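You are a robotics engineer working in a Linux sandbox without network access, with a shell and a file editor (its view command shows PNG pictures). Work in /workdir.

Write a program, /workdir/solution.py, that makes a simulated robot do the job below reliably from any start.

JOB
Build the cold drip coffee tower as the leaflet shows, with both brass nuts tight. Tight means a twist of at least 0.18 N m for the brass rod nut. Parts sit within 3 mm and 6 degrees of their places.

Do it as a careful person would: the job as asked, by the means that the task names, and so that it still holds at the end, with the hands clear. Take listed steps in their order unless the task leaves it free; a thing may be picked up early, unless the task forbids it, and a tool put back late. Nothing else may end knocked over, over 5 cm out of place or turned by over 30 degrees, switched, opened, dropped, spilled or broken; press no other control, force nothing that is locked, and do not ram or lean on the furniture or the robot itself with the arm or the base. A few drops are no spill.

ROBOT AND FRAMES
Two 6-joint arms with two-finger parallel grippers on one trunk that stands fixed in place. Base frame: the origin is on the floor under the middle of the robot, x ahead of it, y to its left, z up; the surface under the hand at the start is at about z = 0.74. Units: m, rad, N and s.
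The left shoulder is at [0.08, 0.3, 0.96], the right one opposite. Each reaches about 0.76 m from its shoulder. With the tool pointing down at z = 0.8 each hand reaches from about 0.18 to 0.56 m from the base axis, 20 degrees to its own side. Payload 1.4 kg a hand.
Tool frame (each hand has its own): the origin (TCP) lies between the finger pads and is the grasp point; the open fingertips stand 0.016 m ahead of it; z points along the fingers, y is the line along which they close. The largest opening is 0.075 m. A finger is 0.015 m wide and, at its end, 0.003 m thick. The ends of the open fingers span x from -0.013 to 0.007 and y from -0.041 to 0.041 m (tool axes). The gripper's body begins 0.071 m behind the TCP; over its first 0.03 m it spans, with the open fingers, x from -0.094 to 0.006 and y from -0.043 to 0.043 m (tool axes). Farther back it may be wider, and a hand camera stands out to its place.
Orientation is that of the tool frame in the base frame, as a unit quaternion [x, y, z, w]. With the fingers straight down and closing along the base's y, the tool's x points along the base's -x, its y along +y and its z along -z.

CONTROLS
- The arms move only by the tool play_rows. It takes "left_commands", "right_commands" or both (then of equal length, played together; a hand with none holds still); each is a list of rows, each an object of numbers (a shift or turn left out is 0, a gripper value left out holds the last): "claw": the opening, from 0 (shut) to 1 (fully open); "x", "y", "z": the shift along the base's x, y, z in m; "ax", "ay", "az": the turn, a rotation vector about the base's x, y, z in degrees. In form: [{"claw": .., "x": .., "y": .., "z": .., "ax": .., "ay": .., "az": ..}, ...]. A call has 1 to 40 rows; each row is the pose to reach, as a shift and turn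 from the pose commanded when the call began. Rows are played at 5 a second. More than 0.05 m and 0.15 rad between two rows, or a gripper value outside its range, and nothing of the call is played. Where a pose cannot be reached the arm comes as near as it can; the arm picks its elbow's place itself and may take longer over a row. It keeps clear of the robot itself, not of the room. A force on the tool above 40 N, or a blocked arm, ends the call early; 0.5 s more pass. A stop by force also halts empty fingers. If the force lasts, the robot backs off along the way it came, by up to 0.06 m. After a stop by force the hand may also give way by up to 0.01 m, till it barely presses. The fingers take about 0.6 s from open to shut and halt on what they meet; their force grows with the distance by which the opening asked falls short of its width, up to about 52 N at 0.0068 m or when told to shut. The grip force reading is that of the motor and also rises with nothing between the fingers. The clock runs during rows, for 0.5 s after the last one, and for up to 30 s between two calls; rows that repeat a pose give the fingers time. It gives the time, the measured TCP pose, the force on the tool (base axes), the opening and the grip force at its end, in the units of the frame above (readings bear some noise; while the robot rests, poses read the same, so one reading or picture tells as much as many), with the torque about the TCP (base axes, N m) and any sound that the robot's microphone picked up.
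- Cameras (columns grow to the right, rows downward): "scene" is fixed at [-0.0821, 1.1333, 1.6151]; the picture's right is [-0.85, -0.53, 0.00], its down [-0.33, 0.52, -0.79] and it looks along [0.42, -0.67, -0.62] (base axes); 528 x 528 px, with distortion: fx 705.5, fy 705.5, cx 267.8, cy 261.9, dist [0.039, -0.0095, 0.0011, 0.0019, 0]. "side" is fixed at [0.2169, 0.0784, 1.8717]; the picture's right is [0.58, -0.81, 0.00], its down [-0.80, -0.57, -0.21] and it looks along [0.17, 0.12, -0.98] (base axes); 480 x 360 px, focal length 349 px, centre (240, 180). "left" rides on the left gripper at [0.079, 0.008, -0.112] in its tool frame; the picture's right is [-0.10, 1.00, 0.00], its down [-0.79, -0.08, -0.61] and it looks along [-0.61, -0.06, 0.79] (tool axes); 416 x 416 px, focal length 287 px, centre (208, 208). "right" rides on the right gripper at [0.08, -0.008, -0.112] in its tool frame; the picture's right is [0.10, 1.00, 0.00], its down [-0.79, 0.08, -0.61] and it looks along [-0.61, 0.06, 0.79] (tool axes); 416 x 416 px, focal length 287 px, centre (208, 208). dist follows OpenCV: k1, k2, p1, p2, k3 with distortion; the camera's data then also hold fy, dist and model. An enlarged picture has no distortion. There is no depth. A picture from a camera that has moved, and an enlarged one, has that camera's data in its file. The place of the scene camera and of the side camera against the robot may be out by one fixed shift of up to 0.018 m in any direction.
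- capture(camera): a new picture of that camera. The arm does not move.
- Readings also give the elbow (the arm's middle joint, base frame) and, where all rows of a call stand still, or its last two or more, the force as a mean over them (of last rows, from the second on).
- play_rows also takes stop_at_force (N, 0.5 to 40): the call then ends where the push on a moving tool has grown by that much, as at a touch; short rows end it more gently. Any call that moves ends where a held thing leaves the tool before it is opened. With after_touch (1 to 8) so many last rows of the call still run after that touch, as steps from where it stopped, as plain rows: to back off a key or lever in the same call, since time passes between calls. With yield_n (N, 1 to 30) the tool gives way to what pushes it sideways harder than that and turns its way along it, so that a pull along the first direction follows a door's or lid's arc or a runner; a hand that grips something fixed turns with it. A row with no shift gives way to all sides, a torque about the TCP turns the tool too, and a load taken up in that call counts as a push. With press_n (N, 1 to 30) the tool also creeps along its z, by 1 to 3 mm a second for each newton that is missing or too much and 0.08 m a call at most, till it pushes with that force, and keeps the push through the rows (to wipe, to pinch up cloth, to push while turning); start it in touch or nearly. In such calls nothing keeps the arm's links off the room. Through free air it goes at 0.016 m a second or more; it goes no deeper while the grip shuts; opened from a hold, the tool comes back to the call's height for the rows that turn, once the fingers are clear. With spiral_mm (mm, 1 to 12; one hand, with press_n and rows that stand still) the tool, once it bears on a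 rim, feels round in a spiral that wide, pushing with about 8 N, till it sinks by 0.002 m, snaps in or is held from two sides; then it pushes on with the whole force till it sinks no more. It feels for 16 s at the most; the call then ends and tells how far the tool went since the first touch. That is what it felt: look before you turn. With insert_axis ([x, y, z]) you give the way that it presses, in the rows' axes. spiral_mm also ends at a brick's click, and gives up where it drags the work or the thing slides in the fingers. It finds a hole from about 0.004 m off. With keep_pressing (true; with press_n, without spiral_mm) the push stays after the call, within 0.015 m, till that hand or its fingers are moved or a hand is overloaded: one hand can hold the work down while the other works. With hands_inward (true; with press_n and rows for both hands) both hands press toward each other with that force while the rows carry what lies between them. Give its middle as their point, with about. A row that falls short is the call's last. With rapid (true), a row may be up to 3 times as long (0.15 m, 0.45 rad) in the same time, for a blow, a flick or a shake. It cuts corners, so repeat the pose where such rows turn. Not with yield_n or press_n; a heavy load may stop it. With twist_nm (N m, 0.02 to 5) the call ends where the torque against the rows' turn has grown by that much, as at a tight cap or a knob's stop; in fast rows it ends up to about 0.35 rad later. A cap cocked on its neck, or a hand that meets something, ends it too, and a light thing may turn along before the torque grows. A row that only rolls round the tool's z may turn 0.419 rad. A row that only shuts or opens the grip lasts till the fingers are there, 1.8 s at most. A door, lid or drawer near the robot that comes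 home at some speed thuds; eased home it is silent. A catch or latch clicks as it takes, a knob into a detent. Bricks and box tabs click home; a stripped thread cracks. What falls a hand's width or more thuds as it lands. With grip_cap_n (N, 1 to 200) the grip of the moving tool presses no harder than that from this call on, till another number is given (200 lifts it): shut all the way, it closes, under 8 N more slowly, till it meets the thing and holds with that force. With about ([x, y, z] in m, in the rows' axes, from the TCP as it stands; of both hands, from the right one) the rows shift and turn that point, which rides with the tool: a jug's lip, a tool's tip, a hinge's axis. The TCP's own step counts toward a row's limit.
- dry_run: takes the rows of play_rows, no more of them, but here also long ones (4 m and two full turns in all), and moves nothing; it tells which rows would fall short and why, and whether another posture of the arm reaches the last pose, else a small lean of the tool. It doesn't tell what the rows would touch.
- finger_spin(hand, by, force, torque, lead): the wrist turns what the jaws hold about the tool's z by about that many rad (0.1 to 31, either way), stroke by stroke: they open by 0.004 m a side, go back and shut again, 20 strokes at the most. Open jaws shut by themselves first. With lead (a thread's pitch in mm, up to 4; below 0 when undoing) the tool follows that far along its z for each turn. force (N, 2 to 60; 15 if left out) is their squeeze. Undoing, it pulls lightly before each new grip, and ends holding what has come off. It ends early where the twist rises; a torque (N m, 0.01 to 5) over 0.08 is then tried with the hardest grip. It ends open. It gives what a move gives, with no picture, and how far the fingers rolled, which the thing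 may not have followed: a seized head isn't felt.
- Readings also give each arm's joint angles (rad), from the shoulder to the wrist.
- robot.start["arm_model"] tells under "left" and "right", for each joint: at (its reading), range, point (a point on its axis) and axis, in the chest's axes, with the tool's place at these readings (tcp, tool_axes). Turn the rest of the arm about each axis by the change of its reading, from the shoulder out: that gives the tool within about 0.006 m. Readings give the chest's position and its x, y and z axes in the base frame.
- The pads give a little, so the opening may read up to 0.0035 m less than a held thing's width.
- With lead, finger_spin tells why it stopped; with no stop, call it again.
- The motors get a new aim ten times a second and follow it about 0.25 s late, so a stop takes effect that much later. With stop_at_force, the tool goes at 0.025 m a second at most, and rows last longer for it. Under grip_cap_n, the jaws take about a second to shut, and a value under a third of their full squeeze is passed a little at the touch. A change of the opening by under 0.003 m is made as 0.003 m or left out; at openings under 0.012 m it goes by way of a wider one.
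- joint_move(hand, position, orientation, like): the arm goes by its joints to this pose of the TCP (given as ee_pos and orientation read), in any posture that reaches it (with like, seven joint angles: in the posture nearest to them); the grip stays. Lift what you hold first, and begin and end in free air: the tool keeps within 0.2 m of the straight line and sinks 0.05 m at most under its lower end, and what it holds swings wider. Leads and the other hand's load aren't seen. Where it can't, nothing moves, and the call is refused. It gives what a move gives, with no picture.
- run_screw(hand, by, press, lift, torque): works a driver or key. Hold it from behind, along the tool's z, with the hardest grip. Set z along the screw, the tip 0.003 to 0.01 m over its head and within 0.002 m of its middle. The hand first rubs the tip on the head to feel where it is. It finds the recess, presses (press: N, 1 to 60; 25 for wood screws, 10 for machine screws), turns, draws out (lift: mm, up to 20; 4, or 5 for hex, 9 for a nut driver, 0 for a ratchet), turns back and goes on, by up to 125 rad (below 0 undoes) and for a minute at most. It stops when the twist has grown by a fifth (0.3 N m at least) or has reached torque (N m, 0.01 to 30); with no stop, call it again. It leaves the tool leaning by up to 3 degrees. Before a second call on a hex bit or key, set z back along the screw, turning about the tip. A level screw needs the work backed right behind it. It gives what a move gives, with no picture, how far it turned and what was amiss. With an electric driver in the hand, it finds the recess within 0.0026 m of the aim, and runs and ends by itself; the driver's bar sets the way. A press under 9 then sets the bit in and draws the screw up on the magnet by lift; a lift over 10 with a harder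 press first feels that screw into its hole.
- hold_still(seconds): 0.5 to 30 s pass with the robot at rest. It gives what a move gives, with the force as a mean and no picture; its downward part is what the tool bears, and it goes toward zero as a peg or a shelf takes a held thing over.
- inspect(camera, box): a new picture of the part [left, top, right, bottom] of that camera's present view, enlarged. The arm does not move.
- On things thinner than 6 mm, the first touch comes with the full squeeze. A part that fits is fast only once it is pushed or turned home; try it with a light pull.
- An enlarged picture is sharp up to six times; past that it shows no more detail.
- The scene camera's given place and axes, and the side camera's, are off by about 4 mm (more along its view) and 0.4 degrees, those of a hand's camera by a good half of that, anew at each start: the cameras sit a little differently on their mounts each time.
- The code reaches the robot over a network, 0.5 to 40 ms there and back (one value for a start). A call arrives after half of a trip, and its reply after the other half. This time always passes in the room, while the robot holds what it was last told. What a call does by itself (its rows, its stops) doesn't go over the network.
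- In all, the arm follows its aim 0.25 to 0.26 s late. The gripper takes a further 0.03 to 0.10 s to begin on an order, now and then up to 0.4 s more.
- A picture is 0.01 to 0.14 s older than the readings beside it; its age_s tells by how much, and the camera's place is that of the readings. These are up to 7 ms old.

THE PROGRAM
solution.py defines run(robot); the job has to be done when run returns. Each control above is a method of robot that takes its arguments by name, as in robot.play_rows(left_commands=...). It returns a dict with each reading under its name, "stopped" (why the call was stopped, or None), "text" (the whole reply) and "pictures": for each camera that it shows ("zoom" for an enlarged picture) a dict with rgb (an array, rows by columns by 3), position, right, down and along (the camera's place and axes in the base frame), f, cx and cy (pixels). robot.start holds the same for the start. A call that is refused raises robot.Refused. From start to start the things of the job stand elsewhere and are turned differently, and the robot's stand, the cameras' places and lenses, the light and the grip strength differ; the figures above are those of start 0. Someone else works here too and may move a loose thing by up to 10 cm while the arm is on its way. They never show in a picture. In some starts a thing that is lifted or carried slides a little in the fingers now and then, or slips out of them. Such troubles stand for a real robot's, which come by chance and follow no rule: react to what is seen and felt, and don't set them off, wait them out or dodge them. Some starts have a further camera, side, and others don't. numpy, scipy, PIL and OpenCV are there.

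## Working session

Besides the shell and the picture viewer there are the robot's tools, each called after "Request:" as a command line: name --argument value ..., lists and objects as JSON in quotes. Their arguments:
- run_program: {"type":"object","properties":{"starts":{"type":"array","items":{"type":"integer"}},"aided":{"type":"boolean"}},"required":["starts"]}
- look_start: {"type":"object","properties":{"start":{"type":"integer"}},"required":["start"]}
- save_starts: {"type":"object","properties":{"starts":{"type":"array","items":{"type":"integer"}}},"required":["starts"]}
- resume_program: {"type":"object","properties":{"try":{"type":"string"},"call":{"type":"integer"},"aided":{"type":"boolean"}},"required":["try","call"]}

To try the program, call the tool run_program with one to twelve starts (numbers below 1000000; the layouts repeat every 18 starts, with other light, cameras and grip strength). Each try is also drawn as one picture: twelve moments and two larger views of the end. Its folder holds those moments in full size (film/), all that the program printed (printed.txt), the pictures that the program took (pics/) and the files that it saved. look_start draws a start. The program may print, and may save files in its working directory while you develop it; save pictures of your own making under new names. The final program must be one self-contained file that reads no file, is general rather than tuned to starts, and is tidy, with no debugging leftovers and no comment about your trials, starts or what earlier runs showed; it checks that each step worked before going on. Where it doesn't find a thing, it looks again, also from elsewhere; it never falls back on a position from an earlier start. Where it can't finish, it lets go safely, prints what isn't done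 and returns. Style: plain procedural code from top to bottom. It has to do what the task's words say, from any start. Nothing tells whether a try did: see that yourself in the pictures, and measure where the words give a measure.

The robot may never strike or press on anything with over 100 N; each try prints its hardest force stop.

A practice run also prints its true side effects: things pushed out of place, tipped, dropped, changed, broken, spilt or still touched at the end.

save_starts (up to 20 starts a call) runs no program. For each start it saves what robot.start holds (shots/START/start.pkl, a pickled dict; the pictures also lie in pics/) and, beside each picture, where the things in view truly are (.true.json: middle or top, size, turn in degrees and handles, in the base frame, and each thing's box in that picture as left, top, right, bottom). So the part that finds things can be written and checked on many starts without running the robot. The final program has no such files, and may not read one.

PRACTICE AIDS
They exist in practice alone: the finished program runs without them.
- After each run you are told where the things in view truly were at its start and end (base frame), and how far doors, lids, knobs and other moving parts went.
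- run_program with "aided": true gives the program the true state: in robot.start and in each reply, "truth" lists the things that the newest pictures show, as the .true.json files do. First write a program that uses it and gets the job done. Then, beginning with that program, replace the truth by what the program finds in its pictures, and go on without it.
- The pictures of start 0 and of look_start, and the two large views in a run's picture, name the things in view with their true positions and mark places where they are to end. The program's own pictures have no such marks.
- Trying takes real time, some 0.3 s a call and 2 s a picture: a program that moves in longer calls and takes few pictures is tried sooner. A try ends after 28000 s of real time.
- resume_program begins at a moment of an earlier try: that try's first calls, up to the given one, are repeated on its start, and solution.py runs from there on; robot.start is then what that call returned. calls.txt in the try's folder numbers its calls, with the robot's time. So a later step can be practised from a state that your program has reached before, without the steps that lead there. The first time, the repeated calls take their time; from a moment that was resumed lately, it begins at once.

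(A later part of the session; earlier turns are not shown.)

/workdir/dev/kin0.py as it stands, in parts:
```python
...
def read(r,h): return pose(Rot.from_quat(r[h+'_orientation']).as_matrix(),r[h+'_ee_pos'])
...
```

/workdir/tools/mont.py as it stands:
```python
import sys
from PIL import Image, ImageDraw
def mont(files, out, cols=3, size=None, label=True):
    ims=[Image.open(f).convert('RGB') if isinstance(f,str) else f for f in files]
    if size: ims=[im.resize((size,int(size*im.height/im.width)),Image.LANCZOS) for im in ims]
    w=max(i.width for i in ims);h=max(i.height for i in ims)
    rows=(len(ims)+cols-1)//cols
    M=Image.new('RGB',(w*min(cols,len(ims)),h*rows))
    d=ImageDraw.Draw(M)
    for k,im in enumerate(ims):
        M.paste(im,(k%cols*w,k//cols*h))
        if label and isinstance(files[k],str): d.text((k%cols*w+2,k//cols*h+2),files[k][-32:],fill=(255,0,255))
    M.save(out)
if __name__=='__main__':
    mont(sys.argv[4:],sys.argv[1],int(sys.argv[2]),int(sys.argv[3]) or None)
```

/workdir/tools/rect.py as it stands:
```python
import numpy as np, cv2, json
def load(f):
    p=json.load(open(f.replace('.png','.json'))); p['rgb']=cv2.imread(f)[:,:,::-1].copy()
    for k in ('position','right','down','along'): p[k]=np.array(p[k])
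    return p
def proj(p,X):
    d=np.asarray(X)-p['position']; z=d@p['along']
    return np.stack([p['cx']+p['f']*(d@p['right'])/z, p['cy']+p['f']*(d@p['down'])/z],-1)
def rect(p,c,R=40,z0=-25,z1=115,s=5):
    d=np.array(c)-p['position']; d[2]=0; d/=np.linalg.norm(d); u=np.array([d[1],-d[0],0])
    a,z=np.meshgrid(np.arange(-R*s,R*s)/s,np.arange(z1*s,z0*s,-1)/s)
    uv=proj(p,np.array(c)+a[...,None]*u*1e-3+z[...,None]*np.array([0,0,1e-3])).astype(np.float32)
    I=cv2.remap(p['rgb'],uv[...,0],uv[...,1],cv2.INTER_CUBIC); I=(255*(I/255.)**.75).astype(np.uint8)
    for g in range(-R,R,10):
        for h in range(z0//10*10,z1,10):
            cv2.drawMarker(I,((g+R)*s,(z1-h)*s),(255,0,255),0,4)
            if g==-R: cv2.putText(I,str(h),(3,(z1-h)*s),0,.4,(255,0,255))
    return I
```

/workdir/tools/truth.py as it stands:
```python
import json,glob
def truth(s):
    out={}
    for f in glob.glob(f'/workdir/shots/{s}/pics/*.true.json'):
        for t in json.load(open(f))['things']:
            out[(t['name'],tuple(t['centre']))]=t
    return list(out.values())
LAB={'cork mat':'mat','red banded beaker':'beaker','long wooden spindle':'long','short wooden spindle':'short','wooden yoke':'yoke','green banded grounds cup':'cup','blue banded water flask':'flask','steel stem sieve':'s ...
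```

View /tmp/m.png

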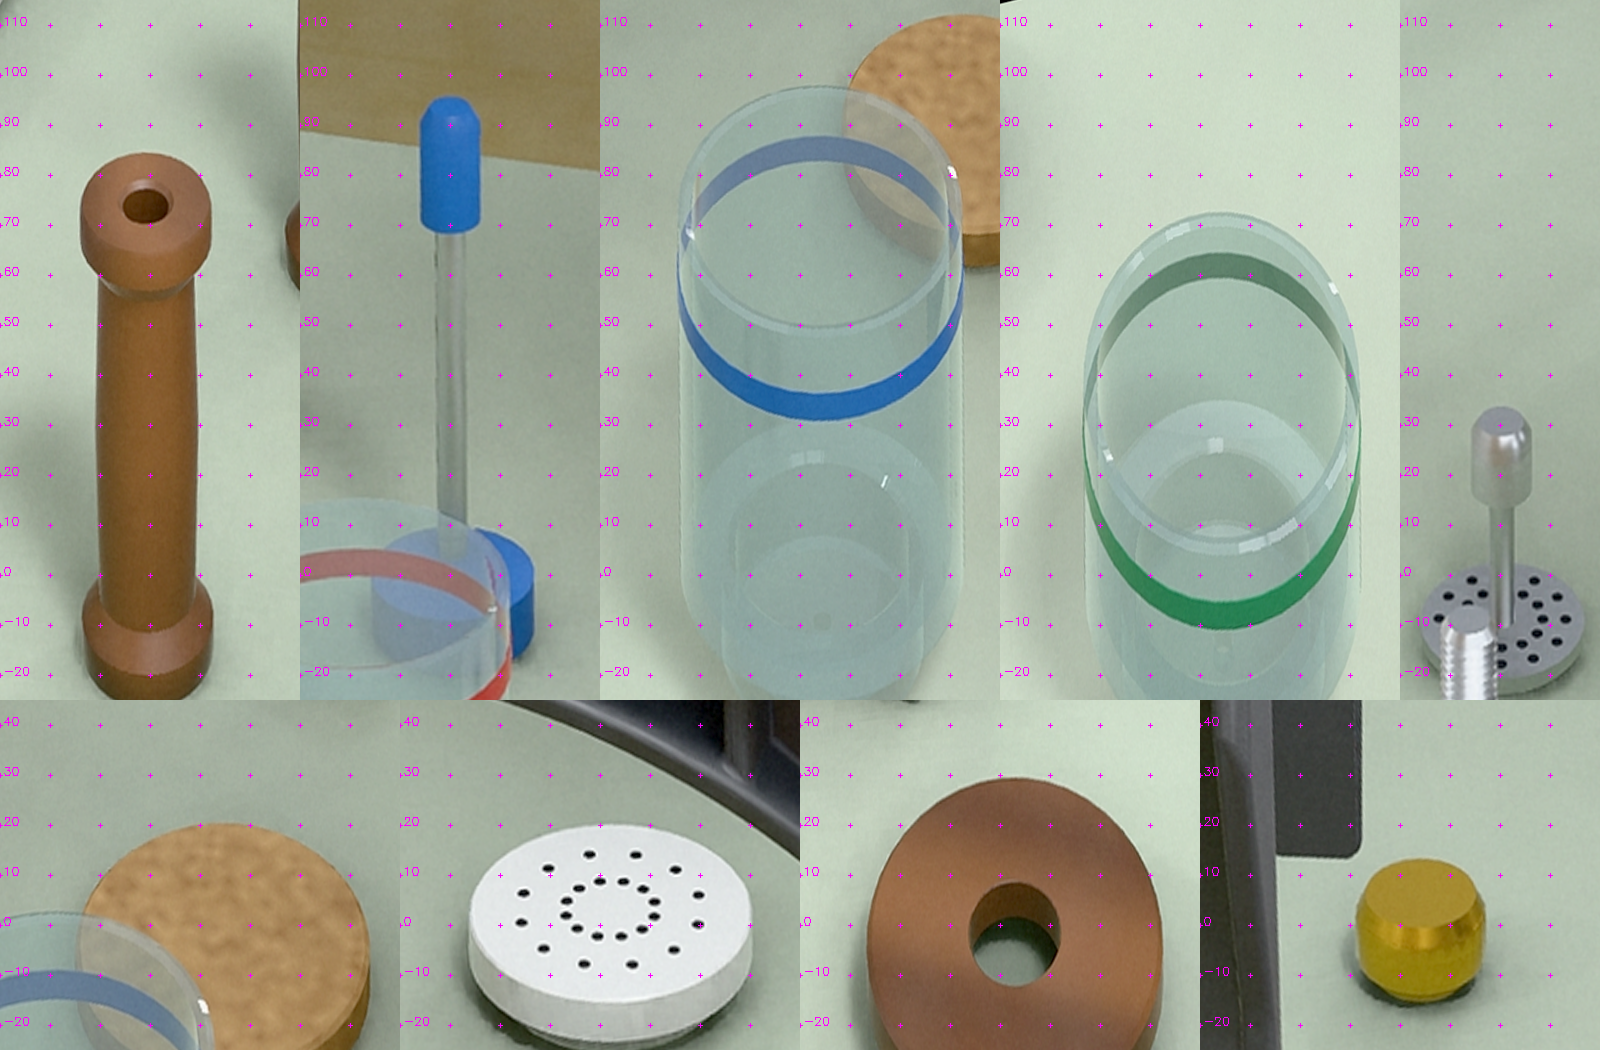

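```bash
cd /workdir; cat > /tmp/a.py <<'EOF'
import pickle, numpy as np, cv2
np.set_printoptions(precision=2,suppress=True,linewidth=200)
def table(p):
    I=cv2.GaussianBlur(p['rgb'],(0,0),1).astype(float)[::4,::4]; H,W=I.shape[:2]
    v,u=np.mgrid[:H,:W]*4
    d=((u-p['cx'])/p['f'])[...,None]*p['right']+((v-p['cy'])/p['f'])[...,None]*p['down']+p['along']
    t=(.74-p['position'][2])/d[...,2]; X=p['position']+d*t[...,None]
    ok=(t>0)&(X[...,0]>.25)&(X[...,0]<.65)&(abs(X[...,1])<.45)&(I[...,1]>90)&(2*I[...,1]>1.06*(I[...,0]+I[...,2]))
    c=I[ok]; return (np.median(c,0), np.log(c[:,[0,2]]/c[:,1:2])) if ok.sum()>50 else (np.ones(3),np.zeros((2,2)))
for s in range(18):
    d=pickle.load(open(f'shots/{s}/start.pkl','rb'))
    print(s,*[f"{table(p)[0].round().astype(int)}{table(p)[1].std(0)}" for p in d['pictures'].values()])
D=pickle.load(open('runs/006_start13/log.pkl','rb'))
for v in D['views'][::4]:
    c,l=table(v['pic']); print(v['h'],c,np.median(l,0),v['pic']['rgb'][330:400,100:300].mean((0,1)))
for t in D['tiles']['scene']: print(table(t)[0],t['f'],t['cx'],t['cy'])
T=D['tiles']['scene']; M=np.vstack([np.hstack([T[j*3+i]['rgb'] for i in range(3)]) for j in range(3)])
T=D['tiles']['side']; N=np.vstack([np.hstack([T[j*3+i]['rgb'] for i in range(3)]) for j in range(3)])
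cv2.imwrite('/tmp/m.png',np.hstack([cv2.resize(M,(660,660),interpolation=3),cv2.resize(N,(880,660),interpolation=3)])[:,:,::-1])
EOF
python3 /tmp/a.py
```

```text
0 [163 185 163][0.05 0.11] [168 196 176][0.02 0.02] [174 202 189][0.04 0.15] [164 190 170][0.04 0.05]
1 [200 225 199][0.04 0.09] [165 186 162][0.02 0.05] [151 152 126][0.04 0.05] [186 211 186][0.04 0.05]
2 [189 209 179][0.05 0.1 ] [172 192 163][0.06 0.1 ] [176 196 165][0.04 0.09] [162 180 155][0.04 0.04]
3 [174 186 163][0.03 0.05] [160 172 151][0.02 0.01] [198 212 186][0.04 0.11] [159 176 159][0.02 0.07]
4 [172 195 179][0.02 0.02] [168 193 172][0.02 0.01] [166 194 177][0.04 0.15] [190 230 215][0.03 0.06]
5 [164 179 160][0.02 0.07] [154 169 146][0.03 0.08] [147 165 145][0.05 0.15] [158 174 152][0.04 0.07]
6 [139 155 136][0.03 0.07] [159 173 149][0.03 0.13] [160 183 164][0.04 0.15] [155 172 147][0.03 0.05]
7 [169 185 163][0.04 0.13] [146 162 144][0.03 0.13] [176 202 182][0.05 0.07] [168 185 162][0.03 0.06]
8 [151 178 157][0.05 0.05] [117 143 129][0.02 0.02] [139 154 133][0.03 0.1 ] [147 167 143][0.03 0.07]
9 [188 207 179][0.03 0.08] [147 175 158][0.04 0.14] [176 196 167][0.04 0.08] [161 180 156][0.03 0.08]
10 [154 176 159][0.03 0.05] [159 186 168][0.04 0.16] [161 170 145][0.02 0.03] [180 206 185][0.03 0.05]
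11 [182 200 171][0.03 0.07] [178 193 165][0.03 0.04] [136 153 132][0.02 0.01] [176 191 163][0.03 0.05]
12 [158 187 170][0.05 0.08] [167 195 175][0.05 0.17] [147 172 156][0.02 0.02] [157 181 161][0.04 0.07]
13 [183 203 185][0.04 0.07] [198 218 193][0.04 0.09] [179 209 196][0.04 0.13] [177 197 178][0.02 0.06]
14 [150 168 152][0.04 0.05] [208 235 214][0.04 0.15] [163 185 168][0.03 0.04] [162 181 162][0.03 0.07]
15 [175 194 168][0.08 0.13] [200 218 194][0.1  0.15] [177 184 158][0.1 0.2] [174 186 168][0.1  0.13]
16 [190 221 207][0.05 0.05] [211 241 217][0.04 0.12] [188 217 202][0.04 0.12] [174 189 171][0.02 0.05]
17 [156 178 168][0.04 0.11] [170 195 182][0.03 0.14] [163 187 172][0.03 0.02] [176 198 183][0.02 0.05]
left [171. 198. 183.] [-0.15 -0.08] [33.16 41.94 51.79]
left [170. 197. 181.] [-0.15 -0.08] [36.78 47.68 61.42]
left [170. 196. 180.] [-0.15 -0.08] [26.3  32.51 40.09]
left [179.5 210.  195. ] [-0.15 -0.08] [46.23 55.88 66.08]
left [163. 192. 180.] [-0.16 -0.08] [45.17 54.49 65.34]
left [171. 201. 189.] [-0.16 -0.07] [46.44 51.48 56.76]
right [196. 216. 192.] [-0.1  -0.12] [29.36 35.59 40.96]
right [175. 194. 171.] [-0.1  -0.12] [37.37 42.89 49.32]
right [174. 192. 170.] [-0.1  -0.12] [43.42 49.72 56.64]
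right [178. 197. 174.] [-0.1  -0.12] [37.05 44.01 51.46]
right [1. 1. 1.] [0. 0.] [27.97 33.45 37.54]
right [169. 186. 165.] [-0.1  -0.12] [36.6 43.7 50. ]
[1. 1. 1.] 2103.3 803.8 785.6
[234. 254. 233.] 2096.5 275.7 784.3
[1. 1. 1.] 2104.3 -251.1 785.3
[1. 1. 1.] 2096.5 801.6 257.8
[227. 251. 230.] 2095.5 275.5 257.8
[221. 246. 223.] 2098.4 -250.5 257.8
[217. 240. 220.] 2103.3 803.3 -269.0
[218. 241. 221.] 2097.4 275.5 -268.1
[216. 241. 219.] 2110.1 -252.0 -270.0
```

View /tmp/m.png

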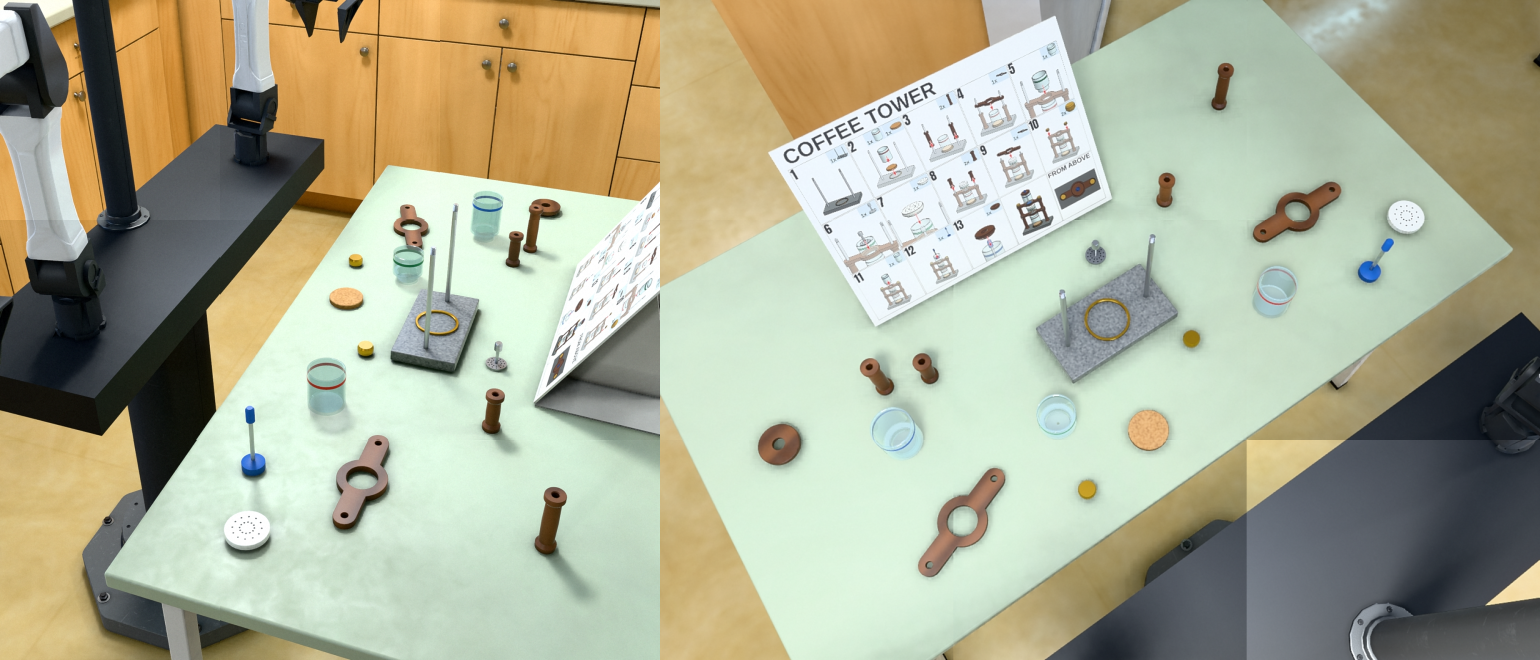

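```bash
cd /workdir
mkdir -p src; cat > src/10_head.py <<'EOF'
"""Builds the cold drip coffee tower with two soft, loosely calibrated arms."""
import cv2
import numpy as np
from scipy.spatial.transform import Rotation

HANDS = ("left", "right")
SIDE = {"left": 1, "right": -1}
OTHER = {"left": "right", "right": "left"}
TABLE = 0.74
MM = 0.001
DEG = np.pi / 180
UP = np.array([0.0, 0.0, 1.0])


# ---------------------------------------------------------------- rigid poses

def turn(vector):
    return cv2.Rodrigues(np.asarray(vector, float))[0]


def turn_vector(R):
    return Rotation.from_matrix(R).as_rotvec()


def unit(v):
    return v / (np.linalg.norm(v, axis=-1, keepdims=True) + 1e-12)


def wrap(angle, period=2 * np.pi):
    return (angle + period / 2) % period - period / 2


def pose(R, p):
    T = np.eye(4)
    T[:3, :3] = R
    T[:3, 3] = p
    return T


def upright(x, y, z=TABLE, yaw=0.0):
    return pose(turn(UP * yaw), [x, y, z])


def inverse(T):
    return pose(T[:3, :3].T, -T[:3, :3].T @ T[:3, 3])


def apply(T, points):
    return np.asarray(points) @ T[:3, :3].T + T[:3, 3]


def shifted(T, shift):
    return pose(T[:3, :3], T[:3, 3] + shift)


def twisted(T, twist):
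    """The pose shifted by twist[:3] and turned about its own origin by twist[3:]."""
    return pose(turn(twist[3:]) @ T[:3, :3], T[:3, 3] + twist[:3])


def twist_between(A, B):
    return np.r_[B[:3, 3] - A[:3, 3], turn_vector(B[:3, :3] @ A[:3, :3].T)]


def yaw_of(T):
    return np.arctan2(T[1, 0], T[0, 0])


def lean_of(T):
    return np.arccos(np.clip(T[2, 2], -1, 1))


EOF
cat > /tmp/a.py <<'EOF'
import sys,pickle; sys.path.insert(0,'tools')
from rect import *
D=pickle.load(open('runs/006_start7/log.pkl','rb'))
def ortho(tiles,c,z,R,s):
    x,y=np.meshgrid(c[0]-np.arange(-R[0]*s,R[0]*s)/s*1e-3,c[1]-np.arange(-R[1]*s,R[1]*s)/s*1e-3,indexing='ij')
    O=np.zeros(x.shape+(3,),np.uint8)
    for t in tiles:
        uv=proj(t,np.stack([x,y,x*0+z],-1)).astype(np.float32)-.5
        O=np.maximum(O,cv2.remap(t['rgb'],uv[...,0],uv[...,1],cv2.INTER_LINEAR))
    return O
A=ortho(D['tiles']['side'],[.49,.12],.758,[90,120],4)
p=load('runs/003_start7/pics/017_zoom.png'); q=load('runs/003_start7/pics/018_zoom.png')
B=cv2.resize(p['rgb'],(720,720),interpolation=2)
cv2.imwrite('/tmp/m.png',np.hstack([A,B])[:,:,::-1])
EOF
python3 /tmp/a.py
```

```text
(no output)
```

View /tmp/m.png

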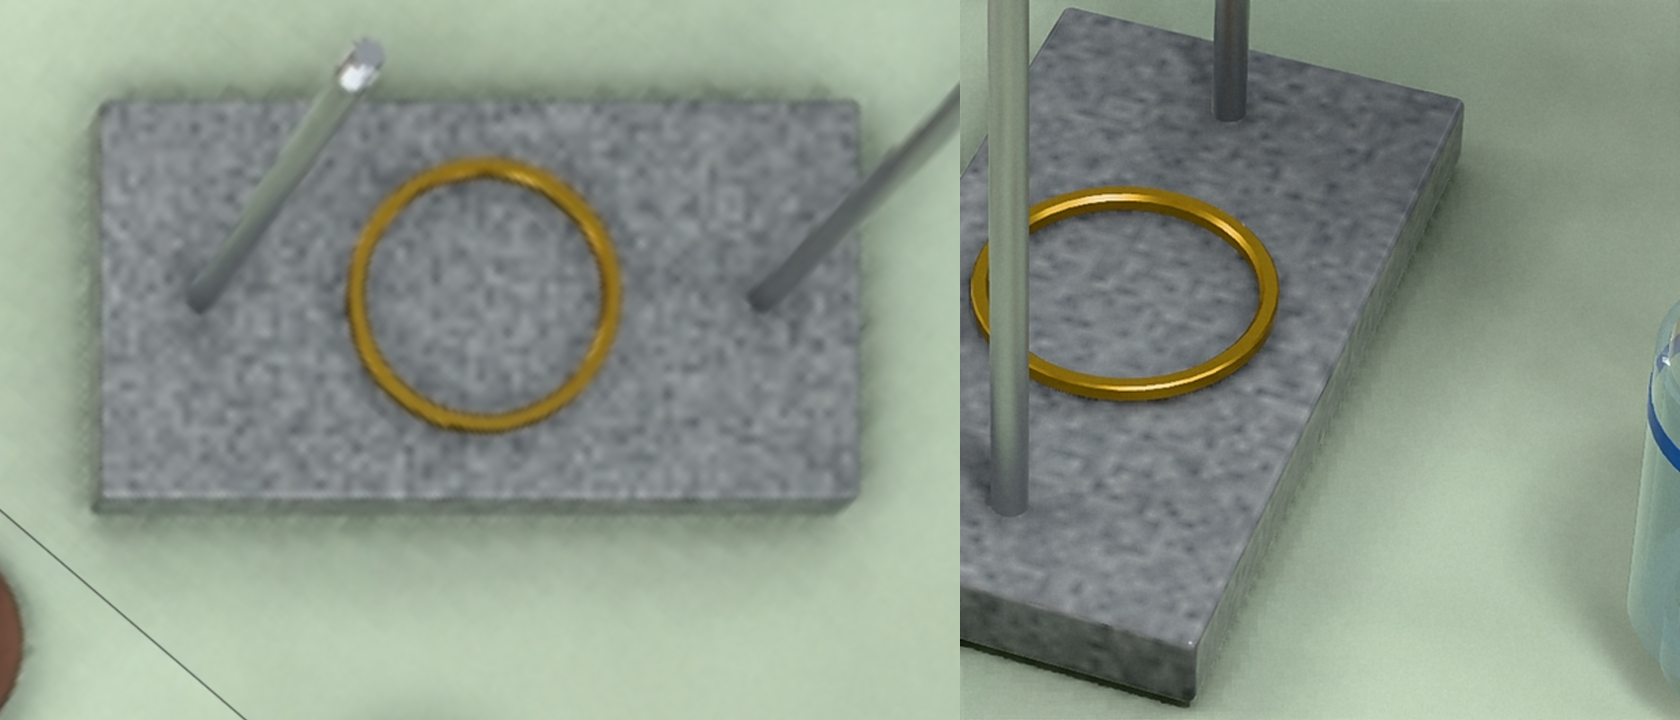

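```bash
cd /workdir; cat > src/20_shapes.py <<'EOF'
# ---------------------------------------------------------------- shapes of the things
# A shape is a list of edge samples (point, the normals of its two faces, material) and a list
# of solids (a box cut to a hollow cylinder) that tell what hides what. Sizes are in mm.

WOOD, CORK, BRASS, BLUE, RED, GREEN, GREY, STEEL, GLASS = range(9)
ROD_X = 70 * MM
ROD_TOP = 200 * MM
PLATE = 18 * MM


def lathe(profile, material, x=0.0):
    """A turned piece from its closed, anticlockwise (radius, height) profile."""
    points = np.array(profile, float)
    steps = np.roll(points, -1, 0) - points
    normals = unit(np.c_[steps[:, 1], -steps[:, 0]])
    facets = 72 if points[:, 0].max() > 20 else 36
    angles = np.arange(facets) * 2 * np.pi / facets
    half = np.pi / facets

    def swept(rz, lag=0.0):
        return np.c_[rz[0] * np.cos(angles + lag), rz[0] * np.sin(angles + lag), np.full(facets, rz[1])]

    edges, solids = [], []
    for i, (point, step) in enumerate(zip(points, steps)):
        if point[0] > 0 and normals[i - 1] @ step < 0:
            ring = np.c_[swept(point), swept(normals[i - 1]), swept(normals[i])]
            edges.append(ring[::1 if point[0] > 8 else 3])
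        radius = min(point[0], point[0] + step[0])
        if radius > 0:
            count = int(abs(step[1]) / 2.5)
            for k in range(count):
                edges.append(np.c_[swept(point + step * (k + 0.5) / count),
                                   swept(normals[i], -half), swept(normals[i], half)])
            if step[1] > 0:
                solids.append([x - radius, -radius, point[1], x + radius, radius, point[1] + step[1],
                               x, points[:, 0].min(), radius])
    edges = np.vstack(edges)
    edges[:, 0] += x
    return edges, np.array(solids), material


def block(low, high, material, axes=(0, 1, 2), bore=(0.0, 0.0)):
    """A box with its edges along the given axes, and an upright bore (x, radius)."""
    corners = np.array([low, high], float)
    edges = []
    for a in axes:
        b, c = (a + 1) % 3, (a + 2) % 3
        for along in np.arange(low[a] + 3, high[a] - 2, max(3.0, (high[a] - low[a]) / 60)):
            for i, j in ((0, 0), (0, 1), (1, 0), (1, 1)):
                row = np.zeros(9)
                row[[a, b, c, 3 + b, 6 + c]] = along, corners[i, b], corners[j, c], 2 * i - 1, 2 * j - 1
                edges.append(row)
    return np.array(edges), np.array([[*low, *high, *bore, 1000.0]]), material


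def tube(inner, outer, low, high, material, x=0.0):
    return lathe([(inner, low), (outer, low), (outer, high), (inner, high)], material, x)


def spindle(h):
    return lathe([(4.6, 0), (13, 0), (13, 7), (9.3, 11), (10.2, h / 2), (9.3, h - 11), (13, h - 7), (13, h),
                  (4.6, h)], WOOD)


def knob(low, high, material, radius=6.0, x=0.0):
    return lathe([(0, low), (radius, low), (radius, high - radius / 2), (0.6 * radius, high), (0, high)], material, x)


def shape(radius, height, *pieces):
    edges = np.vstack([p[0] for p in pieces])
    return {"radius": radius * MM, "height": height * MM,
            "points": edges[:, :3] * MM, "face_a": edges[:, 3:6], "face_b": edges[:, 6:9],
            "material": np.concatenate([np.full(len(p[0]), p[2]) for p in pieces]),
            "solids": np.vstack([p[1] for p in pieces]) * MM,
            "solid_material": np.concatenate([np.full(len(p[1]), p[2]) for p in pieces])}


SHAPES = {
    "base": shape(107, ROD_TOP / MM, block((-95, -50, 0), (95, 50, PLATE / MM), GREY),
                  lathe([(30, 18), (34, 18), (34, 21), (31, 21), (30, 20)], BRASS),
                  knob(18, ROD_TOP / MM, STEEL, 4.0, 70), knob(18, ROD_TOP / MM, STEEL, 4.0, -70)),
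    "mat": shape(29, 9, tube(0, 29, 0, 9, CORK)),
    "beaker": shape(28, 65, tube(28, 28.3, 48, 53, RED)),
    "long": shape(13, 88, spindle(88)),
    "short": shape(13, 62, spindle(62)),
    "yoke": shape(85, 10, tube(21, 34, 0, 10, WOOD), tube(4.7, 15, 0, 10, WOOD, 70), tube(4.7, 15, 0, 10, WOOD, -70),
                  block((27, -15, 0), (70, 15, 10), WOOD, (0,), (70, 4.7)),
                  block((-70, -15, 0), (-27, 15, 10), WOOD, (0,), (-70, 4.7))),
    "cup": shape(27, 56, tube(27, 27.3, 39, 44, GREEN)),
    "sieve": shape(16, 43, tube(0, 16, 0, 3, GREY), tube(0, 2.4, 3, 29, STEEL), knob(29, 43, STEEL)),
    "spreader": shape(28, 14, tube(0, 28, 5, 14, GREY), tube(0, 23, 0, 5, GREY)),
    "nut": shape(13, 16, lathe([(0, 0), (11.5, 0), (13, 2), (13, 13), (10.5, 16), (0, 16)], BRASS)),
    "flask": shape(28, 86, tube(28, 28.3, 69, 74, BLUE)),
    "valve": shape(16, 104, tube(0, 16, 0, 10, BLUE), tube(0, 3, 10, 84, STEEL), knob(84, 104, BLUE)),
    "lid": shape(29, 15, tube(9, 29, 5, 15, WOOD), tube(9, 24, 0, 5, WOOD)),
}


EOF
cat > src/30_vision.py <<'EOF'
# ---------------------------------------------------------------- pictures

TABLE_TINT = {}


def ramp(x, zero, one):
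    return np.clip((x - zero) / (one - zero), 0, 1)


def project(view, points):
    local = (points - view["T"][:3, 3]) @ view["T"][:3, :3]
    return local[..., :2] / np.maximum(local[..., 2:], 0.01) * view["f"] + view["centre"]


def on_level(view, pixels, z):
    """Where the rays through these pixels reach the height z."""
    local = (np.asarray(pixels, float) - view["centre"]) / view["f"]
    rays = np.concatenate([local, np.ones_like(local[..., :1])], -1) @ view["T"][:3, :3].T
    return view["T"][:3, 3] + rays * (z - view["T"][2, 3]) / np.minimum(rays[..., 2:], -1e-3)


def sample(image, pixels, border=0.0):
    """Image values at a two-dimensional array of pixel places."""
    return cv2.remap(image, np.clip(pixels, -9, 9999).astype(np.float32), None, cv2.INTER_LINEAR, borderValue=border)


def tint_of(rgb):
    logs = np.log(cv2.GaussianBlur(rgb, (0, 0), 0.9) + 6)
    return logs[..., 0] - logs[..., 1], logs[..., 2] - logs[..., 1]


def table_tint(rgb):
    """The commonest tint among the bright, greenish pixels; it carries a camera's colour cast."""
    a, b = tint_of(rgb.astype(np.float32))
    green = (a + b < -0.12) & (np.abs(a - b) < 0.25) & (rgb[..., 1] > 100) & (rgb[..., 1] < 245)
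    tints = np.c_[a[green], b[green]]
    tint = np.median(tints, 0)
    for width in (0.06, 0.03, 0.02):
        tint = np.average(tints, 0, np.exp(-((tints - tint) ** 2).sum(1) / width ** 2) + 1e-9)
    return tint


def material_maps(rgb, tint):
    """How much each pixel looks like each material, judged against the table's tint."""
    a, b = tint_of(rgb)
    a, b = a - np.float32(tint[0]), b - np.float32(tint[1])
    light = rgb.max(2)
    warm = ramp(b - a, -0.1, -0.2)
    grey = ramp(a + b, 0.07, 0.15) * ramp(a, 0.3, 0.2) * ramp(a, -0.02, 0.03) * ramp(light, 30, 50)
    return {WOOD: ramp(a, 0.18, 0.34) * warm * ramp(b + a, -0.5, -0.3),
            CORK: ramp(a, 0.12, 0.24) * warm * ramp(b, -0.08, -0.18) * ramp(light, 50, 80),
            BRASS: ramp(a, 0.05, 0.15) * ramp(b + a, -0.08, -0.3),
            BLUE: ramp(b - a, 0.2, 0.42) * ramp(b, 0.12, 0.25) * ramp(light, 45, 75),
            RED: ramp(a, 0.1, 0.3) * ramp(b + 0.6 * a, -0.05, 0.08),
            GREEN: ramp(a, -0.05, -0.16) * ramp(b + 0.3 * a, 0.07, 0.0) * ramp(light, 40, 60),
            GREY: grey,
            STEEL: ramp(a, 0.35, 0.2) * ramp(np.abs(b - a), 0.4, 0.25) * ramp(light, 30, 50),
            GLASS: ramp(b - a, 0.03, 0.07) * ramp(a, 0.05, 0.02) * ramp(light, 70, 100)}


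def make_view(picture, camera):
    rgb = picture["rgb"].astype(np.float32)
    f, centre = picture["f"], np.array([picture["cx"], picture["cy"]]) - 0.5
    axes = Rotation.from_matrix(np.c_[picture["right"], picture["down"], picture["along"]]).as_matrix()
    clear = np.zeros(rgb.shape[:2], np.uint8)
    clear[3:-3, 3:-3] = 1
    return {"camera": camera, "T": pose(axes, picture["position"]), "f": f, "centre": centre, "clear": clear,
            "rgb": cv2.GaussianBlur(rgb, (0, 0), 0.7), "maps": material_maps(rgb, TABLE_TINT[camera])}


def join_tiles(tiles, whole, times):
    """One large picture from the enlarged tiles of a camera's view."""
    size = (whole["rgb"].shape[1] * times, whole["rgb"].shape[0] * times)
    joined = dict(whole, f=whole["f"] * times, cx=whole["cx"] * times, cy=whole["cy"] * times)
    total, weight = np.zeros((size[1], size[0], 3), np.float32), np.zeros((size[1], size[0], 1), np.float32)
    coarse = cv2.resize(whole["rgb"], size).astype(np.float32)
    for tile in tiles:
        k = joined["f"] / tile["f"]
        move = np.array([[k, 0, joined["cx"] - 0.5 - k * (tile["cx"] - 0.5)],
                         [0, k, joined["cy"] - 0.5 - k * (tile["cy"] - 0.5)]])
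        rgb = cv2.warpAffine(tile["rgb"], move, size, borderMode=cv2.BORDER_REPLICATE)
        inside = cv2.dilate(cv2.warpAffine(np.ones(tile["rgb"].shape[:2], np.uint8), move, size), np.ones((3, 3))) > 0
        total[inside] += rgb[inside] * np.median((coarse[inside][::50] + 1) / (rgb[inside][::50] + 1.0))
        weight[inside] += 1
    joined["rgb"] = np.where(weight > 0, total / np.maximum(weight, 1), coarse)
    return joined


# ---------------------------------------------------------------- outlines and their fit

def crossed(thing, eye, points, material):
    """Which sight lines from the eye through the points meet the thing: in front of
    the point, or anywhere in a piece of the same material, where no edge would show."""
    form = SHAPES[thing["kind"]]
    back = inverse(thing["T"])
    origin = apply(back, eye)
    rays = apply(back, points) - origin + 1e-9
    middle = UP * form["height"] / 2 - origin
    miss = middle @ middle - (rays @ middle) ** 2 / (rays ** 2).sum(1)
    near = np.flatnonzero(miss < form["radius"] ** 2 + form["height"] ** 2 / 4)
    result = np.zeros(len(points), bool)
    if len(near):
        solids, ray = form["solids"], rays[near, None, :]
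        one, two = (solids[:, :3] - origin) / ray, (solids[:, 3:6] - origin) / ray
        enter, leave = np.minimum(one, two).max(2), np.maximum(one, two).min(2)
        leave = np.where(form["solid_material"] == material[near, None], leave, np.minimum(leave, 1))
        x, y, dx, dy = origin[0] - solids[:, 6], origin[1], ray[..., 0], ray[..., 1]
        closest = np.clip(-(x * dx + y * dy) / (dx ** 2 + dy ** 2), enter, leave)
        least, first, last = (np.hypot(x + t * dx, y + t * dy) for t in (closest, enter, leave))
        result[near] = ((enter < leave) & (least < solids[:, 8]) & (np.maximum(first, last) > solids[:, 7])).any(1)
    return result


def outline(view, thing, others=()):
    """The points of the thing's outline that the view can see, their outward normals and materials."""
    form, eye = SHAPES[thing["kind"]], view["T"][:3, 3]
    sight = apply(inverse(thing["T"]), eye) - form["points"]
    a, b = (sight * form["face_a"]).sum(1), (sight * form["face_b"]).sum(1)
    rim = a * b < 0
    normals = unit(np.abs(b[rim, None]) * form["face_a"][rim] + np.abs(a[rim, None]) * form["face_b"][rim])
    points, normals, material = apply(thing["T"], form["points"][rim]), normals @ thing["T"][:3, :3].T, form["material"][rim]
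    seen = np.ones(len(points), bool)
    for other in [thing] + [o for o in others if o is not thing]:
        seen &= ~crossed(other, eye, points + normals * 0.7 * MM, material)
    return points[seen], normals[seen], material[seen]


def by_material(view, material, pixels):
    """Each row of pixel places looked up in the map of its own material."""
    values = np.zeros(pixels.shape[:2], np.float32)
    for m in np.unique(material):
        values[material == m] = sample(view["maps"][m], pixels[material == m])
    return values


def contrast(view, edge, shifts, depth):
    """For each shift of an outline: how many of its points have their material just inside
    and something else just outside, and how many lie in the clear part of the view."""
    points, normals, material = (part[edge[2] != STEEL] for part in edge)
    if len(points) == 0:
        return np.zeros(len(shifts)), np.zeros(len(shifts))
    thin = np.isin(material, (RED, GREEN, BLUE, BRASS))[:, None]
    places = project(view, points[:, None] + shifts)
    outward = (project(view, points + normals * MM) - project(view, points))[:, None] / MM
    clear = sample(view["clear"], places)
    inside = by_material(view, material, places - outward * np.where(thin, 1.5 * MM, depth)[:, None])
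    outside = by_material(view, material, places + outward * depth)
    return (np.maximum(inside - outside, 0) * clear).sum(0), clear.sum(0)


def find_edges(view, edge, reach):
    """Seeks each outline point's edge along its normal, up to reach pixels away."""
    points, normals, material = edge
    places = project(view, points)
    clear = sample(view["clear"], places[None])[0] > 0 if len(points) else np.zeros(0, bool)
    if not clear.any():
        return None
    points, normals, material, places = points[clear], normals[clear], material[clear], places[clear]
    outward = unit(project(view, points + normals * 1e-4) - places)
    steps = np.arange(-reach - 4, reach + 5)
    line = places[:, None] + steps[:, None] * outward[:, None]
    beside = 1.5 * outward[:, None, ::-1] * [1, -1]
    colour = sum(sample(view["rgb"], line + k * beside) for k in (-1, 0, 1)) / 3
    slope = np.linalg.norm(colour[:, 4:-2] - colour[:, 2:-4], axis=2) / 2
    member = by_material(view, material, line)
    inside = np.maximum(member[:, 1:-7], (member[:, 2:-6] + member[:, 3:-5]) / 2)
    outside = np.minimum(member[:, 7:-1], member[:, 8:])
    change = np.where(material[:, None] == STEEL, 0.6 * inside, inside - outside * np.where(material == GREY, 0.7, 1)[:, None])
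    peak = (slope[:, 1:-1] >= slope[:, :-2]) & (slope[:, 1:-1] > slope[:, 2:]) & (slope[:, 1:-1] > 3) & (change > 0.25)
    score = peak * sample(view["clear"], line[:, 4:-4]) * change * np.sqrt(slope[:, 1:-1])
    best = (score / (1 + (steps[4:-4] / reach) ** 2)).argmax(1)
    rows = np.arange(len(best))
    before, top, after = (slope[rows, best + k] for k in range(3))
    offset = best - reach + 0.5 * (after - before) / np.maximum(2 * top - before - after, 1e-3)
    found = score[rows, best] > 0
    return {"points": points[found], "outward": outward[found], "material": material[found], "asked": len(points),
            "offset": offset[found], "pixels": (places + offset[:, None] * outward)[found]}


def edge_equations(view, thing, match, scale):
    """Robust normal equations for the twists of the thing and of the camera."""
    points = apply(thing["T"], match["local"])
    R, eye = view["T"][:3, :3], view["T"][:3, 3]
    local = (points - eye) @ R
    outward = match["outward"]
    error = ((match["pixels"] - project(view, points)) * outward).sum(1)
    pull = np.c_[outward, -(outward * local[:, :2]).sum(1) / local[:, 2]] @ R.T * view["f"] / local[:, 2:]
    J = np.c_[pull, np.cross(points - thing["T"][:3, 3], pull), -pull, -np.cross(points - eye, pull)]
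    noise = 1.5 ** 2 + (0.6 * MM * view["f"] / local[:, 2]) ** 2
    weight = 1 / (1 + (error / scale) ** 2) ** 2 / noise
    return (J.T * weight) @ J, (J.T * weight) @ error


def loosen(node, shift=(0, 0, 0), angle=(0, 0, 0), shared=None):
    """Lets a fit move a view or thing: by about shift (mm) and angle (degrees) on its own, and
    by shared = (name, basis), which maps unknowns that it has in common with others to its twist."""
    spread = np.r_[np.broadcast_to(shift, 3) * MM, np.broadcast_to(angle, 3) * DEG]
    return {"node": node, "home": node["T"].copy(), "own": np.diag(spread)[:, spread > 0], "shared": shared}


def fit(views, things, loose, reaches, others=()):
    """Moves the loose views and things till the outlines lie on the pictures' edges.
    reaches: how far (mm) each round seeks the edges. Returns the shared unknowns."""
    size, shared, links = 0, {}, {}
    for item in loose:
        index, basis = np.arange(size, size + item["own"].shape[1]), item["own"]
        size += len(index)
        if item["shared"]:
            name, common = item["shared"]
            if name not in shared:
                shared[name] = np.arange(size, size + common.shape[1])
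                size += common.shape[1]
            index, basis = np.r_[index, shared[name]], np.c_[basis, common]
        links[id(item["node"])] = index, basis
    fixed = np.zeros(0, int), np.zeros((6, 0))
    H, g = np.eye(size), np.zeros(size)
    for item in loose:
        index, basis = links[id(item["node"])]
        H[np.ix_(index, index)] += 1e10 * basis.T @ basis
        g[index] += 1e10 * basis.T @ twist_between(item["home"], item["node"]["T"])
    x = np.linalg.solve(H, g)
    for reach in reaches:
        matches = []
        for view in views:
            for thing in things:
                if in_sight(view, thing):
                    pixels = max(2, int(round(reach * pixels_per_mm(view, thing))))
                    match = find_edges(view, outline(view, thing, list(things) + list(others)), pixels)
                    if match and len(match["points"]) > 3:
                        match["local"] = apply(inverse(thing["T"]), match["points"])
                        matches.append((view, thing, match, pixels))
        for share in (1.0, 0.6, 0.45):
            H, g = np.eye(size), -x
            for view, thing, match, pixels in matches:
                (i, A), (j, B) = links.get(id(thing), fixed), links.get(id(view), fixed)
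                basis = np.block([[A, np.zeros_like(B)], [np.zeros_like(A), B]])
                normal, gradient = edge_equations(view, thing, match, share * pixels)
                index = np.r_[i, j]
                H[np.ix_(index, index)] += basis.T @ normal @ basis
                g[index] += basis.T @ gradient
            x = x + np.linalg.solve(H, g)
            for item in loose:
                index, basis = links[id(item["node"])]
                item["node"]["T"] = twisted(item["home"], basis @ x[index])
    return {name: x[index] for name, index in shared.items()}


def middle_of(thing):
    return apply(thing["T"], UP * SHAPES[thing["kind"]]["height"] / 2)


def pixels_per_mm(view, thing):
    return view["f"] * MM / np.linalg.norm(middle_of(thing) - view["T"][:3, 3])


def in_sight(view, thing):
    corners = apply(thing["T"], SHAPES[thing["kind"]]["points"][::11])
    return sample(view["clear"], project(view, corners)[None]).any()


def support(views, thing, others=()):
    """The share of the thing's visible outline that lies on an edge, and the number of such points."""
    good, asked = 0, 0
    for view in views:
        tolerance = max(1.2, 0.8 * pixels_per_mm(view, thing))
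        match = in_sight(view, thing) and find_edges(view, outline(view, thing, others), int(2 * tolerance))
        if match:
            good += int((np.abs(match["offset"]) < tolerance).sum())
            asked += match["asked"]
    return good / max(asked, 1), good


def grid(reach, step, u=(1.0, 0, 0), v=(0, 1.0, 0)):
    """Shifts that cover a disc in the plane of u and v."""
    ticks = np.arange(-int(reach / step), int(reach / step) + 1) * step
    a, b = (t.ravel() for t in np.meshgrid(ticks, ticks))
    keep = np.hypot(a, b) <= reach * 1.05
    return a[keep, None] * np.array(u) + b[keep, None] * np.array(v)


def thinned(edge, count):
    return tuple(part[::max(1, len(part) // count)] for part in edge)


def aim_view(view, things, reach, rolls=(0,)):
    """Turns a camera by up to reach degrees, to where the things' outlines suit its picture best."""
    edges = [outline(view, thing, things) for thing in things]
    points, normals, material = (np.concatenate(parts) for parts in zip(*edges))
    eye, R = view["T"][:3, 3], view["T"][:3, :3]
    margin = reach * DEG * view["f"]
    places = project(view, points)
    keep = (material != STEEL) & (places > -margin).all(1) & (places < np.array(view["clear"].shape[::-1]) + margin).all(1)
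    if keep.sum() < 20:
        return
    points, normals, material = thinned((points[keep], normals[keep], material[keep]), 400)
    step = min(0.4, reach / 8) * DEG
    turns = np.vstack([grid(reach * DEG, step, R[:, 0], R[:, 1]) + R[:, 2] * roll * DEG for roll in rolls])
    scores = []
    for batch in np.array_split(turns, len(turns) // 1000 + 1):
        axes = (Rotation.from_rotvec(batch).as_matrix() @ R).astype(np.float32)
        sides = []
        for depth in (-2 * MM, 2.5 * MM):
            local = ((points + depth * normals - eye).astype(np.float32) @ axes).transpose(1, 0, 2)
            sides.append(local[..., :2] / np.maximum(local[..., 2:], 0.01) * view["f"] + view["centre"])
        change = np.maximum(by_material(view, material, sides[0]) - by_material(view, material, sides[1]), 0)
        scores.append(((change - 0.15) * sample(view["clear"], sides[0])).sum(0))
    scores = np.concatenate(scores) - 5 * (np.linalg.norm(turns, axis=1) / (reach * DEG)) ** 2
    view["T"] = twisted(view["T"], np.r_[0, 0, 0, turns[scores.argmax()]])


EOF
cat > tools/dbg.py <<'EOF'
import sys,glob,pickle,time,json
sys.path.insert(0,'/workdir/tools')
for _f in sorted(glob.glob('/workdir/src/*.py')): exec(compile(open(_f).read(),_f,'exec'))
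from truth import LAB
np.set_printoptions(precision=2,suppress=True,linewidth=220)
def draw(view,things,k=2,crop=None):
    I=cv2.resize(np.clip(view['rgb'],0,255).astype(np.uint8),None,fx=k,fy=k,interpolation=cv2.INTER_CUBIC)
    for t in things:
        e=outline(view,t,things)
        for p in project(view,e[0]):
            if abs(p).max()<5000: cv2.circle(I,tuple((((p+.5)*k-.5)*16).round().astype(int)),10,(255,0,255),-1,cv2.LINE_AA,4)
    c=cv2.resize(view['clear'],None,fx=k,fy=k,interpolation=0); I[cv2.morphologyEx(c,cv2.MORPH_GRADIENT,np.ones((2,2)))>0]=(255,255,0)
    return I
COL=np.array([(140,60,0),(255,170,80),(255,255,0),(0,0,255),(255,0,0),(0,255,0),(160,160,160),(0,0,0),(0,255,255)],np.float32)
def labels(view):
    S=np.stack([view['maps'][m]*w for m,w in zip(range(9),[.95,.9,1,1,.93,1,.9,0,.6])]); return (COL[S.argmax(0)]*S.max(0)[...,None]).astype(np.uint8)
def save(ims,cols,f='/tmp/m.png',size=None):
    if size: ims=[cv2.resize(i,(size,size*i.shape[0]//i.shape[1]),interpolation=cv2.INTER_AREA) for i in ims]
    h=max(i.shape[0] for i in ims); w=max(i.shape[1] for i in ims)
    M=np.zeros((h*((len(ims)+cols-1)//cols),w*cols,3),np.uint8)
    for k,i in enumerate(ims): M[k//cols*h:k//cols*h+i.shape[0],k%cols*w:k%cols*w+i.shape[1]]=i
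    cv2.imwrite(f,M[:,:,::-1])
def from_truth(T): return [dict(kind=LAB[t['name']],T=upright(*t['centre'][:2],TABLE,t['yaw']*DEG)) for t in T]
EOF
cat > /tmp/a.py <<'EOF'
exec(open('/workdir/tools/dbg.py').read())
ims=[]
for s in (7,13,3):
    D=pickle.load(open(f'runs/006_start{s}/log.pkl','rb'))
    for c,p in D['start']['pictures'].items(): TABLE_TINT[c]=table_tint(p['rgb'])
    things=from_truth(D['start']['truth']); V=[]
    for c in ('scene','side'):
        t=time.time(); v=make_view(join_tiles(D['tiles'][c],D['start']['pictures'][c],3),c); t1=time.time()
        L=loosen(v,12,.5); aim_view(v,things,1.6); t2=time.time(); fit([v],things,[L],[4,2,1.5]); V.append(v)
        print(s,c,twist_between(L['home'],v['T'])*[1e3,1e3,1e3,57,57,57],t1-t,t2-t1,time.time()-t2)
        print([(t['kind'],round(support([v],t,things)[0],2)) for t in things])
        ims.append(labels(v))
    best=[]
    for yaw in range(60,121,4):
        b=dict(kind='base',T=upright(.48,.05,TABLE,yaw*DEG)); G=grid(.12,.004)
        sc=sum(contrast(v,thinned(outline(v,b),200),G,.003)[0] for v in V); best.append((sc.max(),yaw,G[sc.argmax()]))
    _,yaw,g=max(best,key=lambda a:a[0]); b=dict(kind='base',T=shifted(upright(.48,.05,TABLE,yaw*DEG),g))
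    fit(V,[b],[loosen(b,(9,9,0),(0,0,5))],[4,2,1.5],things); print(b['T'][:3,3]*1e3,yaw_of(b['T'])/DEG,support(V,b,things))
    pickle.dump((b,[v['T'] for v in V]),open(f'/tmp/base{s}.pkl','wb'))
save(ims[::2]+ims[1::2],3,size=520)
EOF
python3 /tmp/a.py
```

```text
7 scene [ 3.07 -6.92 -1.44 -0.21 -0.45 -0.23] 1.7492756843566895 0.0382390022277832 0.133314847946167
[('mat', 0.36), ('beaker', 0.05), ('long', 1.0), ('short', 0.78), ('yoke', 0.72), ('long', 0.94), ('short', 0.97), ('yoke', 0.91), ('cup', 0.41), ('flask', 0.7), ('sieve', 0.79), ('spreader', 0.67), ('valve', 0.71), ('lid', 0.46), ('nut', 0.48), ('nut', 0.78)]
7 side [  6.07 -10.96   0.9    0.04   0.23  -0.05] 0.6365644931793213 0.02303004264831543 0.10939908027648926
[('mat', 0.9), ('beaker', 0.3), ('long', 1.0), ('short', 0.97), ('yoke', 0.97), ('long', 1.0), ('short', 0.99), ('yoke', 0.97), ('cup', 0.08), ('flask', 0.03), ('sieve', 0.88), ('spreader', 0.85), ('valve', 0.79), ('lid', 0.94), ('nut', 0.7), ('nut', 0.7)]
[505.24 109.35 740.  ] 89.93024099212421 (0.7354014598540146, 806)
13 scene [  1.64   3.95 -12.02  -0.21  -0.43  -0.18] 1.488018274307251 0.037531375885009766 0.13781023025512695
[('mat', 0.29), ('beaker', 0.58), ('long', 0.98), ('short', 0.93), ('yoke', 0.45), ('long', 0.91), ('short', 0.85), ('yoke', 0.63), ('cup', 0.08), ('flask', 0.74), ('sieve', 0.8), ('spreader', 0.65), ('valve', 0.89), ('lid', 0.68), ('nut', 0.3), ('nut', 0.26)]
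13 side [  3.04   3.48 -11.92   0.07  -0.27  -0.25] 0.8873140811920166 0.037197113037109375 0.13055658340454102
[('mat', 0.99), ('beaker', 0.33), ('long', 0.91), ('short', 0.84), ('yoke', 0.97), ('long', 0.87), ('short', 0.99), ('yoke', 0.97), ('cup', 0.28), ('flask', 0.24), ('sieve', 0.85), ('spreader', 0.95), ('valve', 0.81), ('lid', 0.76), ('nut', 0.59), ('nut', 0.52)]
[504.9   10.02 740.  ] 90.00406292453877 (0.7117117117117117, 790)
3 scene [ 2.98 -4.18 -8.82  0.05 -0.13  0.34] 1.4472899436950684 0.036493778228759766 0.12866425514221191
[('mat', 0.81), ('beaker', 0.45), ('long', 0.89), ('short', 0.59), ('yoke', 0.72), ('long', 0.85), ('short', 1.0), ('yoke', 0.97), ('cup', 0.43), ('flask', 0.55), ('sieve', 0.81), ('spreader', 0.82), ('valve', 0.84), ('lid', 0.55), ('nut', 0.23), ('nut', 0.36)]
3 side [-1.48 -6.91 -8.35  0.04 -0.17  0.19] 0.8806822299957275 0.03490400314331055 0.1274399757385254
[('mat', 0.96), ('beaker', 0.26), ('long', 0.89), ('short', 0.79), ('yoke', 0.91), ('long', 0.98), ('short', 0.82), ('yoke', 0.91), ('cup', 0.57), ('flask', 0.0), ('sieve', 0.76), ('spreader', 0.99), ('valve', 0.65), ('lid', 0.71), ('nut', 0.77), ('nut', 0.68)]
[503.81 110.05 740.  ] 83.06369824875506 (0.44543828264758495, 498)
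```

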